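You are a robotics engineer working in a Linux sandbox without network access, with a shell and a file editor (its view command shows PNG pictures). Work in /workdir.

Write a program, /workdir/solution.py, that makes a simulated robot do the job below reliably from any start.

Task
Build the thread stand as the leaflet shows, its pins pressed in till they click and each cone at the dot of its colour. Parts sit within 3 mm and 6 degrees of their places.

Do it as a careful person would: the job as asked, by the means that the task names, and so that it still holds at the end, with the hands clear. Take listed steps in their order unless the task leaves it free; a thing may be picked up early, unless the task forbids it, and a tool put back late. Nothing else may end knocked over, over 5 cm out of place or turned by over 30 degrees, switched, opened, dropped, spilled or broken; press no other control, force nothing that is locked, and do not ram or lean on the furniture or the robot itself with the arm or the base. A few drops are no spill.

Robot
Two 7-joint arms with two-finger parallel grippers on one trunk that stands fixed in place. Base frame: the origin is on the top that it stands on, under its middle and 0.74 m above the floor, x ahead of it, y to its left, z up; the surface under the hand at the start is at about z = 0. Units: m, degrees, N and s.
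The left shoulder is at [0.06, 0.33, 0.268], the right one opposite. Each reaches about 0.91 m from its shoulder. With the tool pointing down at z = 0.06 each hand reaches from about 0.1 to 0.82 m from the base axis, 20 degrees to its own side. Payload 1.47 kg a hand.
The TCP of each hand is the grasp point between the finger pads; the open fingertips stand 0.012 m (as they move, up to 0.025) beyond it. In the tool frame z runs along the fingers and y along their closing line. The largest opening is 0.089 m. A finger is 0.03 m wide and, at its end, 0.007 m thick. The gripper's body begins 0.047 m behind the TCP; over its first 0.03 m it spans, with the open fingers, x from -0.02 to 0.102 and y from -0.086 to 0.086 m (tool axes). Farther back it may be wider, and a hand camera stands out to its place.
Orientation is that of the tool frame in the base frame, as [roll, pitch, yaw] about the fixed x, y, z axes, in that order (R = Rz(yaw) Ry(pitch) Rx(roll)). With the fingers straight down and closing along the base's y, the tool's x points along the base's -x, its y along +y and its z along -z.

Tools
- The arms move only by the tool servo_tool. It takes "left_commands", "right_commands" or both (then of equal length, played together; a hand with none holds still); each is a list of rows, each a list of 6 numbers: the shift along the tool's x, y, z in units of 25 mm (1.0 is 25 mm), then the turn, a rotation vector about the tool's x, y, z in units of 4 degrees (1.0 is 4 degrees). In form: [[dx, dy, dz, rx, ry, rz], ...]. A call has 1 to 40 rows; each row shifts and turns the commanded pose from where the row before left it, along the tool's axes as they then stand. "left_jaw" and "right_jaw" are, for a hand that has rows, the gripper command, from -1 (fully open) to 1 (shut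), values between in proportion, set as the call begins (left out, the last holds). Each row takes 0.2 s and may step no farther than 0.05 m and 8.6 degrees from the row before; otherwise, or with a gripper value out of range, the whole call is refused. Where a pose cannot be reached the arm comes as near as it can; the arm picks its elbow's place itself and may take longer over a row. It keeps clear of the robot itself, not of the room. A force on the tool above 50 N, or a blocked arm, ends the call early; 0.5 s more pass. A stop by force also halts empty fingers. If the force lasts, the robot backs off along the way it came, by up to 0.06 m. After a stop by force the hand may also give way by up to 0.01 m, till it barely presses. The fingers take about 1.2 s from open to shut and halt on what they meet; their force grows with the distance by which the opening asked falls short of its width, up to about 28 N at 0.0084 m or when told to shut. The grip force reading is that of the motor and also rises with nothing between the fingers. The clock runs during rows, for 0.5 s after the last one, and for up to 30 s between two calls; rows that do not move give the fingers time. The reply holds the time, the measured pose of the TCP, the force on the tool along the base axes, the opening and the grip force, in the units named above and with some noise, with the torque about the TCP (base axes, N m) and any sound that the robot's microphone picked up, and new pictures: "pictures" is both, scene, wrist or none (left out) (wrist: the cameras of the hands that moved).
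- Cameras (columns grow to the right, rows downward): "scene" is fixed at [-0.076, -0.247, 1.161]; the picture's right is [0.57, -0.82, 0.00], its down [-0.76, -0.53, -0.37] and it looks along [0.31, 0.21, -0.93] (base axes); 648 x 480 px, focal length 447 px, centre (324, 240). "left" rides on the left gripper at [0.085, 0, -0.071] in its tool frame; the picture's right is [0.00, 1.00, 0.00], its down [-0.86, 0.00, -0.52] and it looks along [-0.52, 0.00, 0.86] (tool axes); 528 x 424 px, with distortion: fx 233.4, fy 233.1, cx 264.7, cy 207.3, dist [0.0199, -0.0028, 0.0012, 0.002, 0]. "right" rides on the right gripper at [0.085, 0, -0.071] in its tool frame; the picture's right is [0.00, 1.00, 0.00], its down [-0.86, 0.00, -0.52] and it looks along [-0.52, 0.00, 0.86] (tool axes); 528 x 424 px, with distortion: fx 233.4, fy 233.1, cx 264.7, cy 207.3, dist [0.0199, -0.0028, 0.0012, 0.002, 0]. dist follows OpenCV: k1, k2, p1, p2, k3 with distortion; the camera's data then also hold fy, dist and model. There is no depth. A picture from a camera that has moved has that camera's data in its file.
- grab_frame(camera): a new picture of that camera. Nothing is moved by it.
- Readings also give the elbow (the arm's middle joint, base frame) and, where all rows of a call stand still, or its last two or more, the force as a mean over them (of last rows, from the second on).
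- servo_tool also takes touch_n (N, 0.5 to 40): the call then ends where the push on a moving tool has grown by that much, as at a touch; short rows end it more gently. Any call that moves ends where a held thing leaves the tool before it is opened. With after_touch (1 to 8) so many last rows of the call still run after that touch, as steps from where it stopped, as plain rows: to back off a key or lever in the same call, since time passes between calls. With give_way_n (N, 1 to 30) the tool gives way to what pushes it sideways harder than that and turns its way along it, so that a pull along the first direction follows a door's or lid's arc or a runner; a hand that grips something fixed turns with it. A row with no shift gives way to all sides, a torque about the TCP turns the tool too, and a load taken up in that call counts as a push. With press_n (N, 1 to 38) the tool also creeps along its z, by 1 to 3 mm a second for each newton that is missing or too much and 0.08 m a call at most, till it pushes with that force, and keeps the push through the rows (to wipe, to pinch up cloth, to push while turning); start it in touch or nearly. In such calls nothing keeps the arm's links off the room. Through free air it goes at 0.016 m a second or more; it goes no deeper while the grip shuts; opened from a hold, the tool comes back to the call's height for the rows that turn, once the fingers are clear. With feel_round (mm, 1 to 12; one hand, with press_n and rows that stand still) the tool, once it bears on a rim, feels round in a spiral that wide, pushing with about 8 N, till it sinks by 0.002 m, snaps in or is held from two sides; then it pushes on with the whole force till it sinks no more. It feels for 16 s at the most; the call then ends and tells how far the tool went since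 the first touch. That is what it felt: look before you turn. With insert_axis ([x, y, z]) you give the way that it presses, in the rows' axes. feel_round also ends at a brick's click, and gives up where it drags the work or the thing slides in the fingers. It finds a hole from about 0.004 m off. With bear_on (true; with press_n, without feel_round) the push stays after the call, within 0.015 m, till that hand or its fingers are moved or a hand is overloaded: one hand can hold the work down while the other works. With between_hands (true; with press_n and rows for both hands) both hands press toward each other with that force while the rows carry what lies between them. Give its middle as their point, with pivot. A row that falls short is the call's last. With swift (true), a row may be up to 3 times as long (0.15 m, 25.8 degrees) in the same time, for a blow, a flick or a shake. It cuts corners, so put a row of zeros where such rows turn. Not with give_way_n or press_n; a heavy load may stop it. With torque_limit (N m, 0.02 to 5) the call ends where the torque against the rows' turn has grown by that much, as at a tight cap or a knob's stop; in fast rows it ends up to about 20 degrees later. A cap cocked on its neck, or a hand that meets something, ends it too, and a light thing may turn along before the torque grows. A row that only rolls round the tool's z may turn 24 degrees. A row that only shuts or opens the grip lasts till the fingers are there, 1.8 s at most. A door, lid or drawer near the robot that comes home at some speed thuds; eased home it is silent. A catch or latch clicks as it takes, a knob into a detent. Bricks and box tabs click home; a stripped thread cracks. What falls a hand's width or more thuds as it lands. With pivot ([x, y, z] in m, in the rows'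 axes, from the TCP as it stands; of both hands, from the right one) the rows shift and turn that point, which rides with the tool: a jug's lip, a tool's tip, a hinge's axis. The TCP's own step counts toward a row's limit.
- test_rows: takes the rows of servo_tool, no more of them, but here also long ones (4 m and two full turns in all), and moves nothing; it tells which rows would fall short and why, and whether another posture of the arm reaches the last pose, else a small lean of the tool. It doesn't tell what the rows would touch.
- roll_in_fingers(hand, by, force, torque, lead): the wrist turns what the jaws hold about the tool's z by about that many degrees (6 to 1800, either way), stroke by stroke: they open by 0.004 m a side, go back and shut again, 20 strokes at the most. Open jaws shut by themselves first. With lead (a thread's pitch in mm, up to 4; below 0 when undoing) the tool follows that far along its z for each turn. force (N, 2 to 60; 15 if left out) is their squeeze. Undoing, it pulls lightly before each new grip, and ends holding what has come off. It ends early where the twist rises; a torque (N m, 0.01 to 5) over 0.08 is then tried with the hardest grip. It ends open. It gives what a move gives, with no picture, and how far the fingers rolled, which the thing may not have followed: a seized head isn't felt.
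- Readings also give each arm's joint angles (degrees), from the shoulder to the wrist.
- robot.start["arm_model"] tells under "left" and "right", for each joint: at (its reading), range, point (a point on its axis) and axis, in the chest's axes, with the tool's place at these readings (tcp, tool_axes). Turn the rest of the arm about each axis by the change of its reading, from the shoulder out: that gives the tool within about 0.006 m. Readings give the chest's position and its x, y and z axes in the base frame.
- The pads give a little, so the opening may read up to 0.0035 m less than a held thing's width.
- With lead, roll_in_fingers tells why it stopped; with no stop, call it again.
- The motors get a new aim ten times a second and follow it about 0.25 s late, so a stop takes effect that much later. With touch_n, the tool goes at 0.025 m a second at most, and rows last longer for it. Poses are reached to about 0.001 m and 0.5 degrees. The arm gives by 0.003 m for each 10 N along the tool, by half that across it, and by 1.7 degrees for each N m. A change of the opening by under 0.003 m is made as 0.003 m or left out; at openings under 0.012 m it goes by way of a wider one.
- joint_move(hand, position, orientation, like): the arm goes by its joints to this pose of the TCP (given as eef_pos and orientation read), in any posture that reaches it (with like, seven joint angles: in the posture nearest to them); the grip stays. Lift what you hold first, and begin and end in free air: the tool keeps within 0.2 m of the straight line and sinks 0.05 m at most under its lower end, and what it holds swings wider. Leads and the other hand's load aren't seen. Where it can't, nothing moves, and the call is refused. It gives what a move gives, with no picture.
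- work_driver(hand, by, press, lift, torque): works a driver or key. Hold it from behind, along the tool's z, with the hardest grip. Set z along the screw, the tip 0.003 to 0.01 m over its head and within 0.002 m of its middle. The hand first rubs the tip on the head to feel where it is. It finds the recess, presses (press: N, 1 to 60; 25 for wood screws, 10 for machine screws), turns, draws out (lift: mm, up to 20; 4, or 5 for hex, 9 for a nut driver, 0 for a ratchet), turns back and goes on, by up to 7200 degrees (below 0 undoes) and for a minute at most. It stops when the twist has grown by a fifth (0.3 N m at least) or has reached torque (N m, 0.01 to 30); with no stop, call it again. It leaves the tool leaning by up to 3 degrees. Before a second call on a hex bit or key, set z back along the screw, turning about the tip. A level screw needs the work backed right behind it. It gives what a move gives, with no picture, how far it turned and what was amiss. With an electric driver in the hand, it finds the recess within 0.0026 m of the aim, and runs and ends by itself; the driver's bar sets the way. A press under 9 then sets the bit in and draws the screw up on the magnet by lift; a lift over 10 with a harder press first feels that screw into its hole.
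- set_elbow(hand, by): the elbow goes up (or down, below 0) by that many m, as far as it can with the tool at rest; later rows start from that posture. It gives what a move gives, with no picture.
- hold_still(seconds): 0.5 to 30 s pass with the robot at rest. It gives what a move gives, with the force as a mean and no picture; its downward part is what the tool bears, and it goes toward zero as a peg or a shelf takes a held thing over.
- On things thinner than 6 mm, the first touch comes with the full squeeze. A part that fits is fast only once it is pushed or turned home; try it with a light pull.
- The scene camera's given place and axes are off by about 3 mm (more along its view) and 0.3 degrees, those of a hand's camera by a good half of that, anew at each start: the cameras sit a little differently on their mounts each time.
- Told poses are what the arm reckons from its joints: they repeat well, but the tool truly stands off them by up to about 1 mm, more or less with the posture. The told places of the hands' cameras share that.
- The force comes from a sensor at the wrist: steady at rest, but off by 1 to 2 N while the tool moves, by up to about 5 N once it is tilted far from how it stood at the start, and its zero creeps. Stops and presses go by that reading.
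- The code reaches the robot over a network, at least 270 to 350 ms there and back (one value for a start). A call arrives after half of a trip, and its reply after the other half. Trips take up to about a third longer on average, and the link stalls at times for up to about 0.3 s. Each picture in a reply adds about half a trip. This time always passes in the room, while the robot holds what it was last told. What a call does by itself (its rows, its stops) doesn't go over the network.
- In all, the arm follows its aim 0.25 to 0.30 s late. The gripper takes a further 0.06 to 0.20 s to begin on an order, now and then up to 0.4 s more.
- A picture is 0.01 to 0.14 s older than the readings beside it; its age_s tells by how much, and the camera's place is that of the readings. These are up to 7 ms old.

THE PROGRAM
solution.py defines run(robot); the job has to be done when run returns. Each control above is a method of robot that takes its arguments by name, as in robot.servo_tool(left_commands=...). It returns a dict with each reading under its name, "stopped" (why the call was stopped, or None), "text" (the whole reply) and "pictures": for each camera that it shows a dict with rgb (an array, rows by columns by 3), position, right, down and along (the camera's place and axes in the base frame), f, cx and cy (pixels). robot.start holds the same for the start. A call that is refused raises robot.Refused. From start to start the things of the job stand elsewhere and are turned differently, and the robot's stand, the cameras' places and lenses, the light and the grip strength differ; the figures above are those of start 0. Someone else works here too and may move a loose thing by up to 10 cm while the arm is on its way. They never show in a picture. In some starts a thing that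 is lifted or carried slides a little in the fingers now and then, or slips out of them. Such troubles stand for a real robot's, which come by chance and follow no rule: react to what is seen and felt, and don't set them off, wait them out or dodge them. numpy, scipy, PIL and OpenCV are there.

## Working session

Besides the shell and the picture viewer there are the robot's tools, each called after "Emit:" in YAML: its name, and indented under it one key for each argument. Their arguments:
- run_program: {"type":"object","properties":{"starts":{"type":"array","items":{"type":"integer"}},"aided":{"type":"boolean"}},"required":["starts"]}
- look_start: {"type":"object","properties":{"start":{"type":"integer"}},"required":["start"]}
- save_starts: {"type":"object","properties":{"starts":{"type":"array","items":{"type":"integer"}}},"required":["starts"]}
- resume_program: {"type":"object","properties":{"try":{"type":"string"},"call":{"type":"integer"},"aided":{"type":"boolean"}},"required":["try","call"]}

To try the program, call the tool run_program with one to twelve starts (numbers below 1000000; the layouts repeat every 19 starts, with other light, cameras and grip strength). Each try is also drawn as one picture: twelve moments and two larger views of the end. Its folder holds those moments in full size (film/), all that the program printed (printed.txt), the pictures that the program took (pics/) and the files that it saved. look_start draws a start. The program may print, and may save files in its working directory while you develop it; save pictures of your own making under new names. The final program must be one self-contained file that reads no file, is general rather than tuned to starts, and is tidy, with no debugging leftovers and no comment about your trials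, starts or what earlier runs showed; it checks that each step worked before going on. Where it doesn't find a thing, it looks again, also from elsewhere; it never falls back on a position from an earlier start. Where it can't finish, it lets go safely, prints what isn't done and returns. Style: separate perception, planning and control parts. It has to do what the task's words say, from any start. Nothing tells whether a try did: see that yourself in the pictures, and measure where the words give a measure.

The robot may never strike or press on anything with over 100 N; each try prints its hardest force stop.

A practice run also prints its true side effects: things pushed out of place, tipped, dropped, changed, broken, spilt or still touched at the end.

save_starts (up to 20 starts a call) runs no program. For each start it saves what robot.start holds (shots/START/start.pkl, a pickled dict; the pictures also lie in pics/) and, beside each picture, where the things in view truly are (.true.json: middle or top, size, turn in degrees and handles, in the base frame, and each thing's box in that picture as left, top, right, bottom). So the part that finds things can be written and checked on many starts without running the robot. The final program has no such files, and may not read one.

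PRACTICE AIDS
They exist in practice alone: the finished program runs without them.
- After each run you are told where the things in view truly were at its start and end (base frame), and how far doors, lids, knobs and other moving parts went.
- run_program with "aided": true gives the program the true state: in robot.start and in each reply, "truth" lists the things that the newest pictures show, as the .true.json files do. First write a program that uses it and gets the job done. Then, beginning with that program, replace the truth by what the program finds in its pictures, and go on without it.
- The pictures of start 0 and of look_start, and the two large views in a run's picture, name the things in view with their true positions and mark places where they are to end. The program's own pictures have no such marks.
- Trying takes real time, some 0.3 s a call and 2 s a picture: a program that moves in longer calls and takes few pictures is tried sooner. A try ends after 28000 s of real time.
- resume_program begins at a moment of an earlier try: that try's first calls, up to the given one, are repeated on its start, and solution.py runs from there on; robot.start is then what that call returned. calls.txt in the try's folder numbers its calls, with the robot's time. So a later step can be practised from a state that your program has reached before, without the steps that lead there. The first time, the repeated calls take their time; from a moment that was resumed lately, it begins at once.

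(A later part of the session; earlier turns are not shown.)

```bash
cd /workdir; ls -la dev; wc -l dev/p*.py
```

```text
total 120
drwxr-xr-x 2 agent agent  4096 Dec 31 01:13 .
drwxr-xr-x 8 agent agent  4096 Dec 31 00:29 ..
-rw-r--r-- 1 agent agent  1073 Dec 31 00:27 cam.py
-rw-r--r-- 1 agent agent  1966 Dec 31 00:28 hull.py
-rw-r--r-- 1 agent agent  1051 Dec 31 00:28 kin0.py
-rw-r--r-- 1 agent agent   624 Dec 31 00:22 lay.py
-rw-r--r-- 1 agent agent   106 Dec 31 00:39 mk.sh
-rw-r--r-- 1 agent agent   736 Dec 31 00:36 mont.py
-rw-r--r-- 1 agent agent  3909 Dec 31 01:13 p1_geom.py
-rw-r--r-- 1 agent agent  7420 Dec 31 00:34 p2_arm.py
-rw-r--r-- 1 agent agent 13814 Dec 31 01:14 p3a_view.py
-rw-r--r-- 1 agent agent  6105 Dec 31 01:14 p3b_parts.py
-rw-r--r-- 1 agent agent  6540 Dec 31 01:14 p3c_find.py
-rw-r--r-- 1 agent agent  9547 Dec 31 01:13 p4_plan.py
-rw-r--r-- 1 agent agent   855 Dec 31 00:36 rect.py
-rw-r--r-- 1 agent agent   732 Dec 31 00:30 t1.py
-rw-r--r-- 1 agent agent  1010 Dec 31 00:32 t2.py
-rw-r--r-- 1 agent agent  2608 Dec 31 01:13 vt.py
-rw-r--r-- 1 agent agent  2266 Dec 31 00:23 xlib.py
-rw-r--r-- 1 agent agent  4753 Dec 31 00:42 xlib2.py
-rw-r--r-- 1 agent agent  1635 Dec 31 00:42 xlib3.py
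  143 dev/p1_geom.py
  171 dev/p2_arm.py
  281 dev/p3a_view.py
  133 dev/p3b_parts.py
  114 dev/p3c_find.py
  210 dev/p4_plan.py
 1052 total
```

```bash
cd /workdir/dev; cat p1_geom.py p2_arm.py
```

```text
import itertools
from dataclasses import dataclass, field

import cv2
import numpy as np
from scipy import ndimage
from scipy.optimize import least_squares
from scipy.spatial.transform import Rotation

# =====================================================================================
# Geometry helpers
# =====================================================================================

EX, EY, EZ = np.eye(3)
FLIP = np.diag([1.0, -1.0, -1.0])
HANDS = ("left", "right")


def vec(*values):
    return np.array(values, float)


def unit(v):
    v = np.asarray(v, float)
    return v / np.maximum(np.linalg.norm(v, axis=-1, keepdims=True), 1e-12)


def norm(v):
    return float(np.linalg.norm(v))


def _turn(angle, i, j):
    c, s = np.cos(angle), np.sin(angle)
    out = np.zeros(np.shape(angle) + (3, 3))
    out[..., 3 - i - j, 3 - i - j] = 1
    out[..., i, i] = out[..., j, j] = c
    out[..., j, i], out[..., i, j] = s, -s
    return out


def rot_x(angle):
    return _turn(angle, 1, 2)


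def rot_y(angle):
    return _turn(angle, 2, 0)


def rot_z(angle):
    return _turn(angle, 0, 1)


def rot_of(rotvec):
    return cv2.Rodrigues(np.asarray(rotvec, float))[0]


def rotvec_of(matrix):
    return Rotation.from_matrix(matrix).as_rotvec()


def rot_between(a, b):
    """The smallest rotation that takes direction a to direction b."""
    axis = np.cross(unit(a), unit(b))
    if norm(axis) < 1e-9 and np.dot(a, b) < 0:
        return rot_of(np.pi * unit(np.cross(a, EX if abs(unit(a)[0]) < 0.9 else EY)))
    return rot_of(unit(axis) * np.arctan2(norm(axis), unit(a) @ unit(b)))


def angle_between(a, b):
    return float(np.degrees(np.arccos(np.clip(unit(a) @ unit(b), -1, 1))))


class Pose:
    """A rigid placement: position p and rotation matrix R."""

    def __init__(self, p=(0, 0, 0), R=None):
        self.p = np.array(p, float)
        self.R = np.eye(3) if R is None else np.array(R, float)

    def __matmul__(self, other):
        if isinstance(other, Pose):
            return Pose(self.p + self.R @ other.p, self.R @ other.R)
        return np.asarray(other, float) @ self.R.T + self.p

    def inv(self):
        return Pose(-self.R.T @ self.p, self.R.T)

    def shifted(self, d):
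        return Pose(self.p + d, self.R)

    def raised(self, dz):
        return self.shifted(EZ * dz)

    def toward(self, other, t):
        turn = rot_of(t * rotvec_of(self.R.T @ other.R))
        return Pose(self.p + t * (other.p - self.p), self.R @ turn)

    def turn_to(self, other):
        return np.degrees(norm(rotvec_of(self.R.T @ other.R)))

    @property
    def axis(self):
        return self.R[:, 2]

    @property
    def yaw(self):
        return float(np.arctan2(self.R[1, 0], self.R[0, 0]))


def tool_down(heading, lean=0.0):
    """Tool orientation with the camera on the side `heading` (degrees about z).

    A positive lean tips the hand away from that side, which lifts the camera."""
    return rot_z(np.radians(heading)) @ FLIP @ rot_y(np.radians(lean))


@dataclass
class Solid:
    """A box with half sizes `half`; its upright edges are rounded by `corner`."""
    pose: Pose
    half: np.ndarray
    corner: float = 0.0

    def distance(self, points):
        local = np.abs((points - self.pose.p) @ self.pose.R) - self.half
        flat = local[:, :2] + self.corner
        side = np.hypot(*np.maximum(flat, 0).T) + np.minimum(flat.max(1), 0) - self.corner
        return (np.hypot(np.maximum(side, 0), np.maximum(local[:, 2], 0))
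                + np.minimum(np.maximum(side, local[:, 2]), 0))

    def moved(self, pose):
        return Solid(pose @ self.pose, self.half, self.corner)


def block(low, high):
    low, high = vec(*low), vec(*high)
    return Solid(Pose((low + high) / 2), (high - low) / 2)


def drum(radius, bottom, top, at=(0, 0)):
    return Solid(Pose((*at, (bottom + top) / 2)), vec(radius, radius, (top - bottom) / 2), radius)


# =====================================================================================
# Robot model: kinematics and hull
# =====================================================================================

SHOULDER = {"left": vec(0.06, 0.33, 0.268), "right": vec(0.06, -0.33, 0.268)}
JOINT_SIGN = {"left": vec(-1, 1, -1, -1, -1, 1, -1), "right": vec(1, 1, 1, -1, 1, 1, 1)}
JOINT_ZERO = vec(0, 0, 0, 180, 0, 0, 0)
JOINT_LOW = np.radians([-175, -116, -175, -1, -175, -95, -175])
JOINT_HIGH = np.radians([175, 118, 175, 183, 175, 178, 175])
JOINT_COST = vec(1.0, 1.5, 1.0, 1.0, 0.6, 0.6, 0.35)
UPPER_ARM, FOREARM, WRIST = vec(0.0525, 0, 0.293), vec(0.0775, 0, -0.3425), vec(0.076, 0, -0.247)
FULL_OPENING = 0.0889
CAMERA_AT = vec(0.085, 0, -0.071)
CAMERA_LOOKS = vec(-0.5187, 0, 0.855)

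# Capsules (link, end, end, radius) of the right arm; the left arm is its mirror image.
LINK_CAPSULES = (
    (0, (0, 0, -0.22), (0, 0, 0), 0.05),
    (1, (0, 0, 0), (0, 0.075, 0), 0.05),
    (1, (0, 0.075, 0.03), (0, 0.075, 0.11), 0.049),
    (1, (0, 0.04, 0.115), (0, 0, 0.115), 0.051),
    (1, (0, 0, 0.15), (0, 0, 0.19), 0.049),
    (2, (-0.0525, 0, -0.07), (0, 0.015, 0), 0.048),
    (2, (0, -0.05, 0), (0, -0.02, 0), 0.048),
    (3, (0, -0.078, 0), (0.0775, -0.07, -0.085), 0.048),
    (3, (0.0775, -0.035, -0.087), (0.0775, 0, -0.09), 0.048),
    (3, (0.0775, 0, -0.12), (0.0775, 0, -0.17), 0.045),
    (4, (0, -0.005, 0.15), (0, -0.055, 0.08), 0.036),
    (4, (0, -0.058, 0.055), (0, -0.065, 0), 0.036),
    (4, (0, -0.04, 0), (0, -0.02, 0), 0.04),
    (5, (0, 0, 0), (0.076, 0, 0), 0.043),
    (5, (0.076, 0, -0.025), (0.076, 0, -0.075), 0.043),
    (5, (0.025, 0, -0.015), (0.05, 0, -0.03), 0.04),
)
LINK_PAIRS = ((0, 3), (0, 4), (0, 5), (0, 6), (1, 4), (1, 5), (1, 6), (2, 5), (2, 6), (3, 6), (4, 6))


def beads(a, b, radius, gap=None):
    """Spheres (x, y, z, radius) along a segment."""
    a, b = vec(*a), vec(*b)
    count = int(np.ceil(norm(b - a) / (gap or 0.75 * radius))) + 1
    return np.column_stack([np.linspace(a, b, count), np.full(count, radius)])


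def link_spheres(hand):
    mirror = vec(1, -1 if hand == "left" else 1, 1, 1)
    return [np.vstack([beads(a, b, r) for k, a, b, r in LINK_CAPSULES if k == link]) * mirror
            for link in range(6)]


LINK_SPHERES = {hand: link_spheres(hand) for hand in HANDS}


def fingertip(opening):
    """How far the fingertips stand beyond the TCP at an opening."""
    return 0.055 * np.cos(np.arcsin((opening / 2 - 0.009) / 0.055)) - 0.0299


def hand_spheres(opening):
    """The gripper and its camera as spheres in the tool frame."""
    tip, half = fingertip(opening), opening / 2
    parts = [beads((0, 0, -0.15), (0, 0, -0.115), 0.039),
             beads((0, -0.022, -0.1), (0, 0.022, -0.1), 0.033),
             beads((0, -0.03, -0.073), (0, 0.03, -0.073), 0.027),
             beads((-0.04, 0, -0.11), (-0.04, 0, -0.095), 0.024),
             beads((0.04, 0, -0.115), (0.075, 0, -0.092), 0.011),
             beads((0.092, 0, -0.082), (0.092, 0, -0.082), 0.023)]
    for s in (-1, 1):
        for x in (-0.0115, 0, 0.0115):
            y = s * (half + 0.0035)
            parts.append(beads((x, y, tip - 0.0035), (x, y, tip - 0.009), 0.0036, 0.006))
        for x in (-0.009, 0.009):
            y = s * (half + 0.007)
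            parts.append(beads((x, y, tip - 0.017), (x, y, tip - 0.036), 0.007, 0.01))
            parts.append(beads((1.6 * x, s * 0.041, -0.059), (1.6 * x, s * 0.041, -0.059), 0.012))
        knuckle = (0, s * (half + 0.034), tip - 0.076)
        parts.append(beads((0, s * (half + 0.013), tip - 0.048), knuckle, 0.013, 0.012))
        parts.append(beads(knuckle, (0, s * 0.045, -0.087), 0.011, 0.014)[1:])
    return np.vstack(parts)


def joints_from(hand, reading):
    return np.radians(JOINT_SIGN[hand] * np.array(reading) + JOINT_ZERO)


def joints_as_read(hand, q):
    return (np.degrees(q) - JOINT_ZERO) * JOINT_SIGN[hand]


def link_frames(hand, q):
    """(origin, axes) of the seven links, the last being the tool, for postures q[..., 7]."""
    q = np.asarray(q)
    shoulder = np.broadcast_to(SHOULDER[hand], q.shape[:-1] + (3,))
    r1 = rot_z(q[..., 0])
    r2 = r1 @ rot_y(q[..., 1])
    r3 = r2 @ rot_z(q[..., 2])
    r4 = r3 @ rot_y(-q[..., 3])
    r5 = r4 @ rot_z(-q[..., 4])
    r6 = r5 @ rot_y(q[..., 5])
    elbow = shoulder + r3 @ UPPER_ARM
    wrist = elbow + r4 @ FOREARM
    return [(shoulder, r1), (shoulder, r2), (elbow, r3), (elbow, r4), (wrist, r5), (wrist, r6),
            (wrist + r6 @ WRIST, r6 @ rot_z(-q[..., 6]) @ FLIP)]


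def tool_pose(hand, q):
    return Pose(*link_frames(hand, q)[-1])


def jacobian(hand, q):
    frames = link_frames(hand, q)
    tcp = frames[-1][0]
    columns = []
    for (origin, axes), k, sign in zip(frames, (2, 1, 2, 1, 2, 1, 2), (1, 1, 1, -1, -1, 1, 1)):
        axis = sign * axes[..., k]
        columns.append(np.concatenate([np.cross(axis, tcp - origin), 0.25 * axis], -1))
    return np.stack(columns, -1)


def limit_margin(q):
    return np.minimum(q - JOINT_LOW, JOINT_HIGH - q).min(-1)


def postures_for(hand, pose, step=6.0):
    """All postures that reach a tool pose, sampled over the last joint (closed form)."""
    q7 = np.radians(np.arange(-170, 171, step))
    r6 = pose.R @ FLIP @ rot_z(q7)
    reach = pose.p - r6 @ WRIST - SHOULDER[hand]
    la, lb = norm(UPPER_ARM), norm(FOREARM)
    cosine = ((reach ** 2).sum(1) - la ** 2 - lb ** 2) / (2 * la * lb)
    straight = np.arctan2(UPPER_ARM[2], UPPER_ARM[0]) - np.arctan2(FOREARM[2], FOREARM[0])
    q4 = straight - np.arccos(np.clip(cosine, -1, 1))
    bend = rot_y(-q4)
    u3 = unit(UPPER_ARM + bend @ FOREARM)
    v3 = np.cross(EY, u3)
    u, pitch_axis = unit(reach), r6[:, :, 1]
    along = (u * pitch_axis).sum(1)
    e1 = unit(pitch_axis - along[:, None] * u)
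    c = -(bend[:, :, 2] * u3).sum(1) * along / (
        (bend[:, :, 2] * v3).sum(1) * np.sqrt(np.maximum(1 - along ** 2, 1e-12)) + 1e-12)
    valid = (np.abs(cosine) < 1) & (np.abs(c) <= 1)
    s = np.sqrt(np.maximum(1 - c ** 2, 0))
    local = np.stack([u3, np.broadcast_to(EY, u3.shape), v3], 1)
    found = []
    for side in (1, -1):
        v = c[:, None] * e1 + side * s[:, None] * np.cross(u, e1)
        r3 = np.stack([u, np.cross(u, v), v], 2) @ local
        rest = (r3 @ bend).transpose(0, 2, 1) @ r6
        q5, q6 = np.arctan2(rest[:, 0, 1], rest[:, 1, 1]), np.arctan2(-rest[:, 2, 0], rest[:, 2, 2])
        for flip in (1, -1):
            q1 = np.arctan2(flip * r3[:, 1, 2], flip * r3[:, 0, 2])
            q2 = flip * np.arccos(np.clip(r3[:, 2, 2], -1, 1))
            q3 = np.arctan2(flip * r3[:, 2, 1], -flip * r3[:, 2, 0])
            found.append(np.stack([q1, q2, q3, q4, q5, q6, q7], 1)[valid])
    found = np.vstack(found)
    return found[limit_margin(found) > np.radians(4)]


def follow(hand, q, pose, rounds=4):
    """Postures that reach a pose from postures q[n, 7] by least joint motion, and what they miss by."""
    for _ in range(rounds + 1):
        p, axes = link_frames(hand, q)[-1]
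        turn = 0.5 * np.cross(axes, pose.R, axisa=-2, axisb=-2).sum(-2)
        error = np.concatenate([pose.p - p, 0.25 * turn], -1)
        missed, reached = np.linalg.norm(error, axis=-1), q
        jac = jacobian(hand, q)
        jac_t = np.swapaxes(jac, -1, -2)
        q = q + (jac_t @ np.linalg.solve(jac @ jac_t + 1e-5 * np.eye(6), error[..., None]))[..., 0]
    return reached, missed
```

```bash
cd /workdir/dev; cat p3a_view.py p3b_parts.py
```

```text
# =====================================================================================
# Perception: pictures, outlines and their fit
# =====================================================================================


class View:
    """One picture with the camera that took it."""

    def __init__(self, picture, camera, tool=None, hand_hull=None, mount=None):
        self.camera, self.tool = camera, tool
        axes = np.column_stack([picture["right"], picture["down"], picture["along"]])
        u, _, vt = np.linalg.svd(axes)
        self.told = Pose(picture["position"], u @ vt)
        self.pose = self.told @ (mount or Pose())
        self.focal = vec(picture["f"], picture.get("fy", picture["f"]))
        self.centre = vec(picture["cx"], picture["cy"])
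        self.dist = np.array(picture.get("dist", np.zeros(5)), float)
        self.rgb = cv2.GaussianBlur(np.asarray(picture["rgb"], np.float32), (0, 0), 0.6)
        self.height, self.width = self.rgb.shape[:2]
        self.hidden_beyond = np.full((self.height, self.width), np.inf, np.float32)
        if hand_hull is not None:
            self._mask_hand(hand_hull)
        self.clear = cv2.erode(np.isinf(self.hidden_beyond).astype(np.uint8), np.ones((5, 5)), borderValue=0)

    def _mask_hand(self, hull):
        centres = self.tool @ hull[:, :3]
        depths = (centres - self.pose.p) @ self.pose.axis
        for centre, radius, depth in sorted(zip(centres, hull[:, 3], depths), key=lambda s: -s[2]):
            if depth > 1.5 * radius:
                sight = unit(centre - self.pose.p)
                side = unit(np.cross(sight, self.pose.R[:, 1]))
                turn = np.linspace(0, 2 * np.pi, 12, endpoint=False)[:, None]
                rim = centre + (radius + 0.002) * (np.cos(turn) * side + np.sin(turn) * np.cross(sight, side))
                outline = self.project(rim)
                if outline.min() > -900:
                    cv2.fillConvexPoly(self.hidden_beyond, outline.round().astype(np.int32), float(depth - radius))

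    def project(self, points, pose=None):
        pose = pose or self.pose
        local = (np.asarray(points) - pose.p) @ pose.R
        depth = np.maximum(local[..., 2], 1e-4)
        x, y = local[..., 0] / depth, local[..., 1] / depth
        k1, k2, p1, p2, k3 = self.dist
        r2 = np.minimum(x * x + y * y, 4.0)
        gain = 1 + r2 * (k1 + r2 * (k2 + r2 * k3))
        uv = np.stack([x * gain + 2 * p1 * x * y + p2 * (r2 + 2 * x * x),
                       y * gain + 2 * p2 * x * y + p1 * (r2 + 2 * y * y)], -1) * self.focal + self.centre
        return np.where((r2 < 4.0)[..., None], uv, -1000.0)

    def rays(self, uv):
        matrix = np.array([[self.focal[0], 0, self.centre[0]], [0, self.focal[1], self.centre[1]], [0, 0, 1]])
        flat = cv2.undistortPoints(np.asarray(uv, float).reshape(-1, 1, 2), matrix, self.dist)[:, 0]
        return unit(np.column_stack([flat, np.ones(len(flat))]) @ self.pose.R.T)

    def on_level(self, uv, z):
        rays = self.rays(uv)
        return self.pose.p + rays * ((z - self.pose.p[2]) / np.minimum(rays[:, 2], -1e-3))[:, None]

    def shows(self, points, uv=None, border=3):
        """Which points lie in the picture and are not hidden by the own hand."""
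        uv = self.project(points) if uv is None else uv
        inside = ((uv > border) & (uv < vec(self.width, self.height) - 1 - border)).all(-1)
        column = np.clip(uv[..., 0], 0, self.width - 1).astype(np.intp)
        row = np.clip(uv[..., 1], 0, self.height - 1).astype(np.intp)
        return inside & ((points - self.pose.p) @ self.pose.axis < self.hidden_beyond[row, column])

    def colours(self, uv):
        grid = np.asarray(uv, np.float32).reshape(-1, uv.shape[-2], 2)
        out = cv2.remap(self.rgb, grid[..., 0], grid[..., 1], cv2.INTER_CUBIC, borderMode=cv2.BORDER_REPLICATE)
        return out.reshape(uv.shape[:-1] + (3,))


ANY = vec(0, 0, 0)
BRIGHT = vec(1, 1, 1) / np.sqrt(3)
DARK = -BRIGHT
WARM = vec(1, 0, -1) / np.sqrt(2)


@dataclass
class Outline:
    """Sample points on the edges of a part, in the part's frame.

    A point with a `radius` lies on the axis of a round body and stands for one of its two flanks.
    Other points are seen when one of their two `faces` is; `tone` is how the inner side differs."""
    point: np.ndarray
    along: np.ndarray
    outward: np.ndarray
    faces: np.ndarray
    radius: np.ndarray
    taper: np.ndarray
    tone: np.ndarray

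    def _columns(self):
        return [self.point, self.along, self.outward, self.faces, self.radius, self.taper, self.tone]

    def __add__(self, other):
        return Outline(*[np.concatenate(pair) for pair in zip(self._columns(), other._columns())])

    def __getitem__(self, chosen):
        return Outline(*[column[chosen] for column in self._columns()])

    def __len__(self):
        return len(self.point)

    def moved(self, pose):
        turned = [column @ pose.R.T for column in (self.along, self.outward, self.faces)]
        return Outline(pose @ self.point, *turned, self.radius, self.taper, self.tone)

    def seen_from(self, eye):
        """(points, tangents, outward directions, visibility) for eyes [..., 3] in the part's frame."""
        sight = np.asarray(eye)[..., None, :] - self.point
        towards = unit(sight)
        facing = np.maximum((towards * self.faces[:, 0]).sum(-1), (towards * self.faces[:, 1]).sum(-1)) > 0.08
        is_flank = self.radius != 0
        if not is_flank.any():
            return [np.broadcast_to(a, sight.shape) for a in (self.point, self.along, self.outward)] + [facing]
        height = (sight * self.along).sum(-1)
        radial = sight - height[..., None] * self.along
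        cosine = (np.abs(self.radius) - self.taper * height) / np.maximum(np.linalg.norm(radial, axis=-1), 1e-9)
        sine = np.sign(self.radius) * np.sqrt(np.maximum(1 - cosine ** 2, 0))
        radial = unit(radial)
        normal = cosine[..., None] * radial + sine[..., None] * np.cross(self.along, radial)
        return (self.point + np.abs(self.radius)[:, None] * normal, self.along - self.taper[:, None] * normal,
                np.where(is_flank[:, None], normal, self.outward), np.where(is_flank, np.abs(cosine) < 0.85, facing))


def _outline(point, along, outward, face_a, face_b, tone, radius=0.0, taper=0.0):
    point, along, outward, face_a, face_b, tone = np.broadcast_arrays(point, along, outward, face_a, face_b, tone)
    count = len(point)
    return Outline(point, along, outward, np.stack([face_a, face_b], 1), np.zeros(count) + radius,
                   np.zeros(count) + taper, tone)


def ring(radius, z, count, tone=ANY, face=1, wall=None, at=(0, 0)):
    """A circle on a face that looks up (1) or down (-1); with `wall`, also seen with a wall of that taper."""
    turn = (np.arange(count) + 0.5) * 2 * np.pi / count
    out = np.column_stack([np.cos(turn), np.sin(turn), np.zeros(count)])
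    side = face * EZ if wall is None else unit(out + wall * EZ)
    return _outline(vec(*at, z) + radius * out, np.cross(EZ, out), out, face * EZ, side, tone)


def flanks(low, high, count, tone=ANY):
    """Both flanks of a round body about z, from (radius, z) low to (radius, z) high."""
    share = np.tile((np.arange(count) + 0.5) / count, 2)
    radius = (low[0] + share * (high[0] - low[0])) * np.repeat([1, -1], count)
    points = np.outer(low[1] + share * (high[1] - low[1]), EZ)
    return _outline(points, EZ, EX, EZ, EZ, tone, radius, (low[0] - high[0]) / (high[1] - low[1]))


def crease(a, b, count, face_a, face_b, tone=ANY, outward=None):
    share = ((np.arange(count) + 0.5) / count)[:, None]
    a, b = vec(*a), vec(*b)
    outward = face_a + face_b if outward is None else outward
    return _outline(a + share * (b - a), unit(b - a), outward, face_a, face_b, tone)


def box_edges(low, high, counts, tone=ANY):
    """The twelve edges of a box, with counts[k] points on those along axis k."""
    corners, parts = np.array([low, high], float), []
    for k in range(3):
        i, j = (k + 1) % 3, (k + 2) % 3
        for si, sj in itertools.product((0, 1), repeat=2):
            ends = corners.copy()
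            ends[:, i], ends[:, j] = corners[si, i], corners[sj, j]
            if counts[k]:
                parts.append(crease(*ends, counts[k], (2 * si - 1) * np.eye(3)[i], (2 * sj - 1) * np.eye(3)[j], tone))
    return sum(parts[1:], parts[0])


def hidden_by(solids, eye, points, slack=0.002):
    """Which points have one of the solids between them and the eye."""
    hidden = np.zeros(len(points), bool)
    sight = eye - points
    length = np.linalg.norm(sight, axis=1)
    sight = sight / length[:, None]
    for solid in solids:
        gone = np.clip(((solid.pose.p - points) * sight).sum(1) - norm(solid.half), 0.004, length)
        active = np.flatnonzero(np.linalg.norm(np.cross(solid.pose.p - points, sight), axis=1) < norm(solid.half))
        for _ in range(14):
            if not len(active):
                break
            distance = solid.distance(points[active] + gone[active, None] * sight[active])
            hidden[active[distance < slack]] = True
            gone[active] += distance
            active = active[(distance >= slack) & (gone[active] < length[active])]
    return hidden


@dataclass
class Matches:
    """Outline points of a part and where their edges were found in one view."""
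    view: View
    points: np.ndarray
    normals: np.ndarray
    found: np.ndarray
    weights: np.ndarray

    def misses(self, pose, camera=None):
        return ((self.view.project(pose @ self.points, camera) - self.found) * self.normals).sum(1)


def match_edges(view, outline, pose, reach, screens=()):
    """Looks across each visible outline point, up to `reach` pixels, for the picture's edge."""
    points, along, outward, visible = outline.seen_from(pose.inv() @ view.pose.p)
    world = pose @ points
    visible = visible & view.shows(world)
    if screens and visible.any():
        visible[visible] = ~hidden_by(screens, view.pose.p, world[visible])
    if not visible.any():
        return None
    points, along, outward, tone = points[visible], along[visible], outward[visible], outline.tone[visible]
    uv = view.project(world[visible])
    tangent = unit(view.project(pose @ (points + 5e-4 * along)) - uv)
    normal = tangent[:, ::-1] * vec(1, -1)
    normal *= np.where(((view.project(pose @ (points + 5e-4 * outward)) - uv) * normal).sum(1) < 0, -1, 1)[:, None]
    steps = np.arange(-np.ceil(reach) - 1.5, np.ceil(reach) + 1.6, 0.5)
    line = uv[:, None] + steps[:, None] * normal[:, None]
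    colour = np.mean([view.colours(line + shift * tangent[:, None]) for shift in (-1.0, 0.0, 1.0)], 0)
    fall = (colour[:, :-2] - colour[:, 2:]) / (colour.mean((1, 2))[:, None, None] + 25)
    steps = steps[1:-1]
    strength = np.where(tone.any(1)[:, None], (fall * tone[:, None]).sum(-1), np.linalg.norm(fall, axis=-1))
    before, here, after = strength[:, :-2], strength[:, 1:-1], strength[:, 2:]
    rank = np.where((here >= before) & (here > after), here * np.exp(-(steps[1:-1] / reach) ** 2), 0)
    rows, best = np.arange(len(uv)), rank.argmax(1)
    a, b, c = before[rows, best], here[rows, best], after[rows, best]
    offset = steps[1:-1][best] + 0.25 * np.clip((a - c) / np.minimum(a - 2 * b + c, -1e-9), -1, 1)
    weights = np.where(rank[rows, best] > 0, np.clip((b - 0.012) / 0.05, 0, 1), 0)
    return Matches(view, points, normal, uv + offset[:, None] * normal, weights)


@dataclass
class Fit:
    """A fitted pose, the share of the visible outline that found its edge, and how many points did."""
    pose: Pose
    support: float = 0.0
    count: float = 0.0
    change: np.ndarray = None
    spread: np.ndarray = None


def nudged(pose, change, frame=None):
    """A pose shifted by change[:3] and turned by change[3:], about the origin and axes of `frame`."""
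    frame = frame or Pose(pose.p)
    return frame @ Pose(change[:3], rot_of(change[3:])) @ frame.inv() @ pose


def solve_robustly(misses, weights, change, play, tolerance, rounds=4):
    """Gauss-Newton steps on misses(change) in pixels, with `play` as the prior spread of each term."""
    free = np.flatnonzero(play > 0)
    for _ in range(rounds):
        miss = misses(change)
        slope = np.column_stack([(misses(change + 1e-5 * np.eye(len(change))[k]) - miss) / 1e-5 for k in free])
        trust = weights / (1 + (miss / tolerance) ** 2) ** 2 / 0.5 ** 2
        normal = slope.T @ (slope * trust[:, None]) + np.diag(play[free] ** -2.0)
        change = change.copy()
        change[free] -= np.linalg.solve(normal, slope.T @ (trust * miss) + change[free] / play[free] ** 2)
    spread = np.zeros(len(change))
    spread[free] = np.sqrt(np.diag(np.linalg.inv(normal)))
    return change, spread


def fit_outline(views, outline, pose, play, frame=None, reaches=(4, 2.5, 1.5), screens=(), change=None):
    """Fits a part's pose to the views; `play` is its prior spread in shift and turn (see nudged)."""
    play = np.array(play, float)
    change, spread = np.zeros(6) if change is None else change, play
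    for reach in reaches:
        current = nudged(pose, change, frame)
        sets = [m for m in (match_edges(view, outline, current, reach, screens) for view in views) if m]
        if not sets:
            return Fit(pose, change=np.zeros(6), spread=play)
        weights = np.concatenate([m.weights for m in sets])

        def misses(c):
            moved = nudged(pose, c, frame)
            return np.concatenate([m.misses(moved) for m in sets])

        change, spread = solve_robustly(misses, weights, change, play, 0.6 * reach, 3)
    agreeing = float((weights * np.exp(-0.5 * (misses(change) / 0.8) ** 2)).sum())
    return Fit(nudged(pose, change, frame), agreeing / len(weights), agreeing, change, spread)


# =====================================================================================
# Perception: the parts and the boards that they come on
# =====================================================================================

STATIONS = (-0.135, -0.055, 0.055, 0.135)
DOT_Y, PLATE_TOP, BOSS_TOP, SOCKET_TOP, BOARD_TOP = -0.048, 0.017, 0.029, 0.047, 0.009


def joined(outlines):
    outlines = list(outlines)
    return sum(outlines[1:], outlines[0])


def rim(low, high, z, counts, tone=ANY, face=1):
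    """The four edges of a level rectangle."""
    (x0, y0), (x1, y1), up = low, high, face * EZ
    return joined([crease((x0, y0, z), (x1, y0, z), counts[0], up, up, tone, -EY),
                   crease((x0, y1, z), (x1, y1, z), counts[0], up, up, tone, EY),
                   crease((x0, y0, z), (x0, y1, z), counts[1], up, up, tone, -EX),
                   crease((x1, y0, z), (x1, y1, z), counts[1], up, up, tone, EX)])


def on_its_side(height, middle, slope=0.0):
    """Rest of a part whose axis lies along -x, its point at `middle` being `height` over the top."""
    return Pose((0, 0, height), rot_y(-np.pi / 2 - slope)) @ Pose((0, 0, -middle))


@dataclass(eq=False)
class Kind:
    """A kind of thing. Its frame lies in the middle of its foot, with z up as it is built in."""
    name: str
    outline: Outline
    solids: list
    rests: dict
    height: float = 0.0
    is_round: bool = False
    hull: np.ndarray = None
    cell: float = 0.0015
    least_support: float = 0.5

    @property
    def radius(self):
        return max(norm(s.half[:2]) if not s.corner else s.corner for s in self.solids)


PIN = Kind(
    "spool pin",
    flanks((0.0045, 0.014), (0.0045, 0.091), 12) + flanks((0.0038, 0.002), (0.0038, 0.011), 2)
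    + ring(0.0027, 0.097, 6) + ring(0.0033, 0.0, 6, face=-1, wall=0),
    [drum(0.0045, 0, 0.097)], {"lying": on_its_side(0.0045, 0.0485)}, 0.097, True,
    beads((0, 0, 0.004), (0, 0, 0.093), 0.005, 0.008))

PAD = Kind(
    "felt pad",
    ring(0.0268, 0.008, 32) + ring(0.0085, 0.008, 12) + ring(0.0268, 0.0, 32, face=-1, wall=0),
    [drum(0.027, 0, 0.008)], {"standing": Pose()}, 0.008, True,
    np.array([(0.022 * np.cos(a), 0.022 * np.sin(a), 0.004, 0.006) for a in np.arange(16) * np.pi / 8]))

HOLDER = Kind(
    "cone holder",
    ring(0.0143, 0.04, 20) + ring(0.0048, 0.04, 12, DARK) + flanks((0.0185, 0.002), (0.0146, 0.038), 5)
    + ring(0.0187, 0.0, 20, face=-1, wall=0.1),
    [drum(0.0195, 0, 0.02), drum(0.0172, 0.02, 0.04)],
    {"standing": Pose(), "lying": on_its_side(0.016, 0.02, 0.105), "upside down": Pose((0, 0, 0.04), FLIP)},
    0.04, True, np.array([(0, 0, 0.012, 0.0215), (0, 0, 0.028, 0.018)]))

CONE = Kind(
    "cone",
    ring(0.011, 0.11, 16, wall=0) + ring(0.0072, 0.11, 14, DARK) + ring(0.0188, 0.099, 20, wall=0.1)
    + flanks((0.0272, 0.014), (0.019, 0.097), 12) + ring(0.0255, 0.0, 20, face=-1, wall=0.1),
    [drum(0.028, 0, 0.035), drum(0.0255, 0.035, 0.068), drum(0.0222, 0.068, 0.1), drum(0.0115, 0.1, 0.11)],
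    {"standing": Pose(), "lying": on_its_side(0.0225, 0.055, 0.095)}, 0.11, True,
    np.array([(0, 0, z, 0.0295 - 0.1 * z) for z in (0.018, 0.036, 0.054, 0.072, 0.092)]
             + [(0.02 * np.cos(a), 0.02 * np.sin(a), 0.006, 0.008) for a in np.arange(10) * np.pi / 5]))

MAST = Kind(
    "mast", box_edges((-0.004, -0.008, 0), (0.004, 0.008, 0.2), (2, 3, 14)),
    [block((-0.004, -0.008, 0), (0.004, 0.008, 0.2))],
    {"lying": on_its_side(0.004, 0.1), "on edge": on_its_side(0.008, 0.1) @ Pose(R=rot_z(np.pi / 2))},
    0.2, False, beads((0, 0, 0.008), (0, 0, 0.192), 0.009, 0.01), 0.002)

GUIDE = Kind(
    "guide",
    box_edges((-0.148, -0.0125, 0.018), (0.148, 0.0125, 0.026), (16, 3, 0))
    + joined(ring(0.0052, 0.0265, 8, at=(x, 0)) for x in STATIONS)
    + rim((-0.0085, -0.0125), (0.0085, 0.0125), 0, (2, 3), face=-1)
    + rim((-0.0048, -0.0088), (0.0048, 0.0088), 0, (2, 3), face=-1),
    [block((-0.148, -0.0125, 0.018), (0.148, 0.0125, 0.027)), block((-0.0085, -0.0125, 0), (0.0085, 0.0125, 0.018))],
    {"standing": Pose(), "upside down": Pose((0, 0, 0.0265), FLIP),
     "on edge": Pose((0, 0.013, 0.0125), rot_x(np.pi / 2))}, 0.026, False,
    np.vstack([beads((-0.142, y, 0.022), (0.142, y, 0.022), 0.008, 0.014) for y in (-0.006, 0.006)]
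              + [beads((0, -0.004, 0.009), (0, 0.004, 0.009), 0.011)]), 0.003)

BASE_MARKS = joined(ring(0.011, PLATE_TOP, 24, DARK, at=(x, DOT_Y)) for x in STATIONS)
BOSS_HOLES = [ring(0.00407, BOSS_TOP, 10, DARK, at=(x, 0)) for x in STATIONS]
BASE = Kind(
    "base", BASE_MARKS + rim((-0.1725, -0.066), (0.1725, 0.054), PLATE_TOP, (16, 6), BRIGHT),
    [block((-0.1725, -0.066, 0), (0.1725, 0.054, PLATE_TOP)), block((-0.0085, -0.0125, 0), (0.0085, 0.0125, SOCKET_TOP))]
    + [drum(0.007, 0, BOSS_TOP, (x, 0)) for x in STATIONS], {"standing": Pose()}, cell=0.004)

BOARD_EDGES = rim((-0.16, -0.135), (0.16, 0.135), BOARD_TOP, (20, 16), WARM)
BOARD_SLAB = block((-0.16, -0.135, 0), (0.16, 0.135, BOARD_TOP))
PIN_BOARD = Kind(
    "pin board", BOARD_EDGES + rim((0.12, -0.1175), (0.15, 0.1175), 0.038, (2, 14)),
    [BOARD_SLAB, block((0.12, -0.1175, 0), (0.15, 0.1175, 0.038))], {"standing": Pose()}, cell=0.004,
    least_support=0.4)
CONE_BOARD = Kind(
    "cone board", BOARD_EDGES + rim((0.11, 0.0055), (0.14, 0.0345), 0.038, (2, 2)),
    [BOARD_SLAB, block((0.11, 0.005, 0), (0.14, 0.035, 0.04))]
    + [block((x - 0.006, -0.123, 0), (x + 0.006, -0.079, 0.03)) for x in (-0.075, 0.075)],
    {"standing": Pose()}, cell=0.004, least_support=0.4)
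SLOTS = {PIN: (PIN_BOARD, [Pose((0.135, y, BOARD_TOP)) for y in (-0.1005, -0.0335, 0.0335, 0.1005)]),
         MAST: (CONE_BOARD, [Pose((0.125, 0.02, BOARD_TOP), rot_z(np.pi / 2))])}


@dataclass(eq=False)
class Thing:
    """A thing as it was last seen."""
    kind: Kind
    pose: Pose
    rest: str = "standing"
    support: float = 0.0
    colour: np.ndarray = None

    @property
    def middle(self):
        return self.pose @ vec(0, 0, self.kind.height / 2)

    @property
    def solids(self):
        return [solid.moved(self.pose) for solid in self.kind.solids]
```

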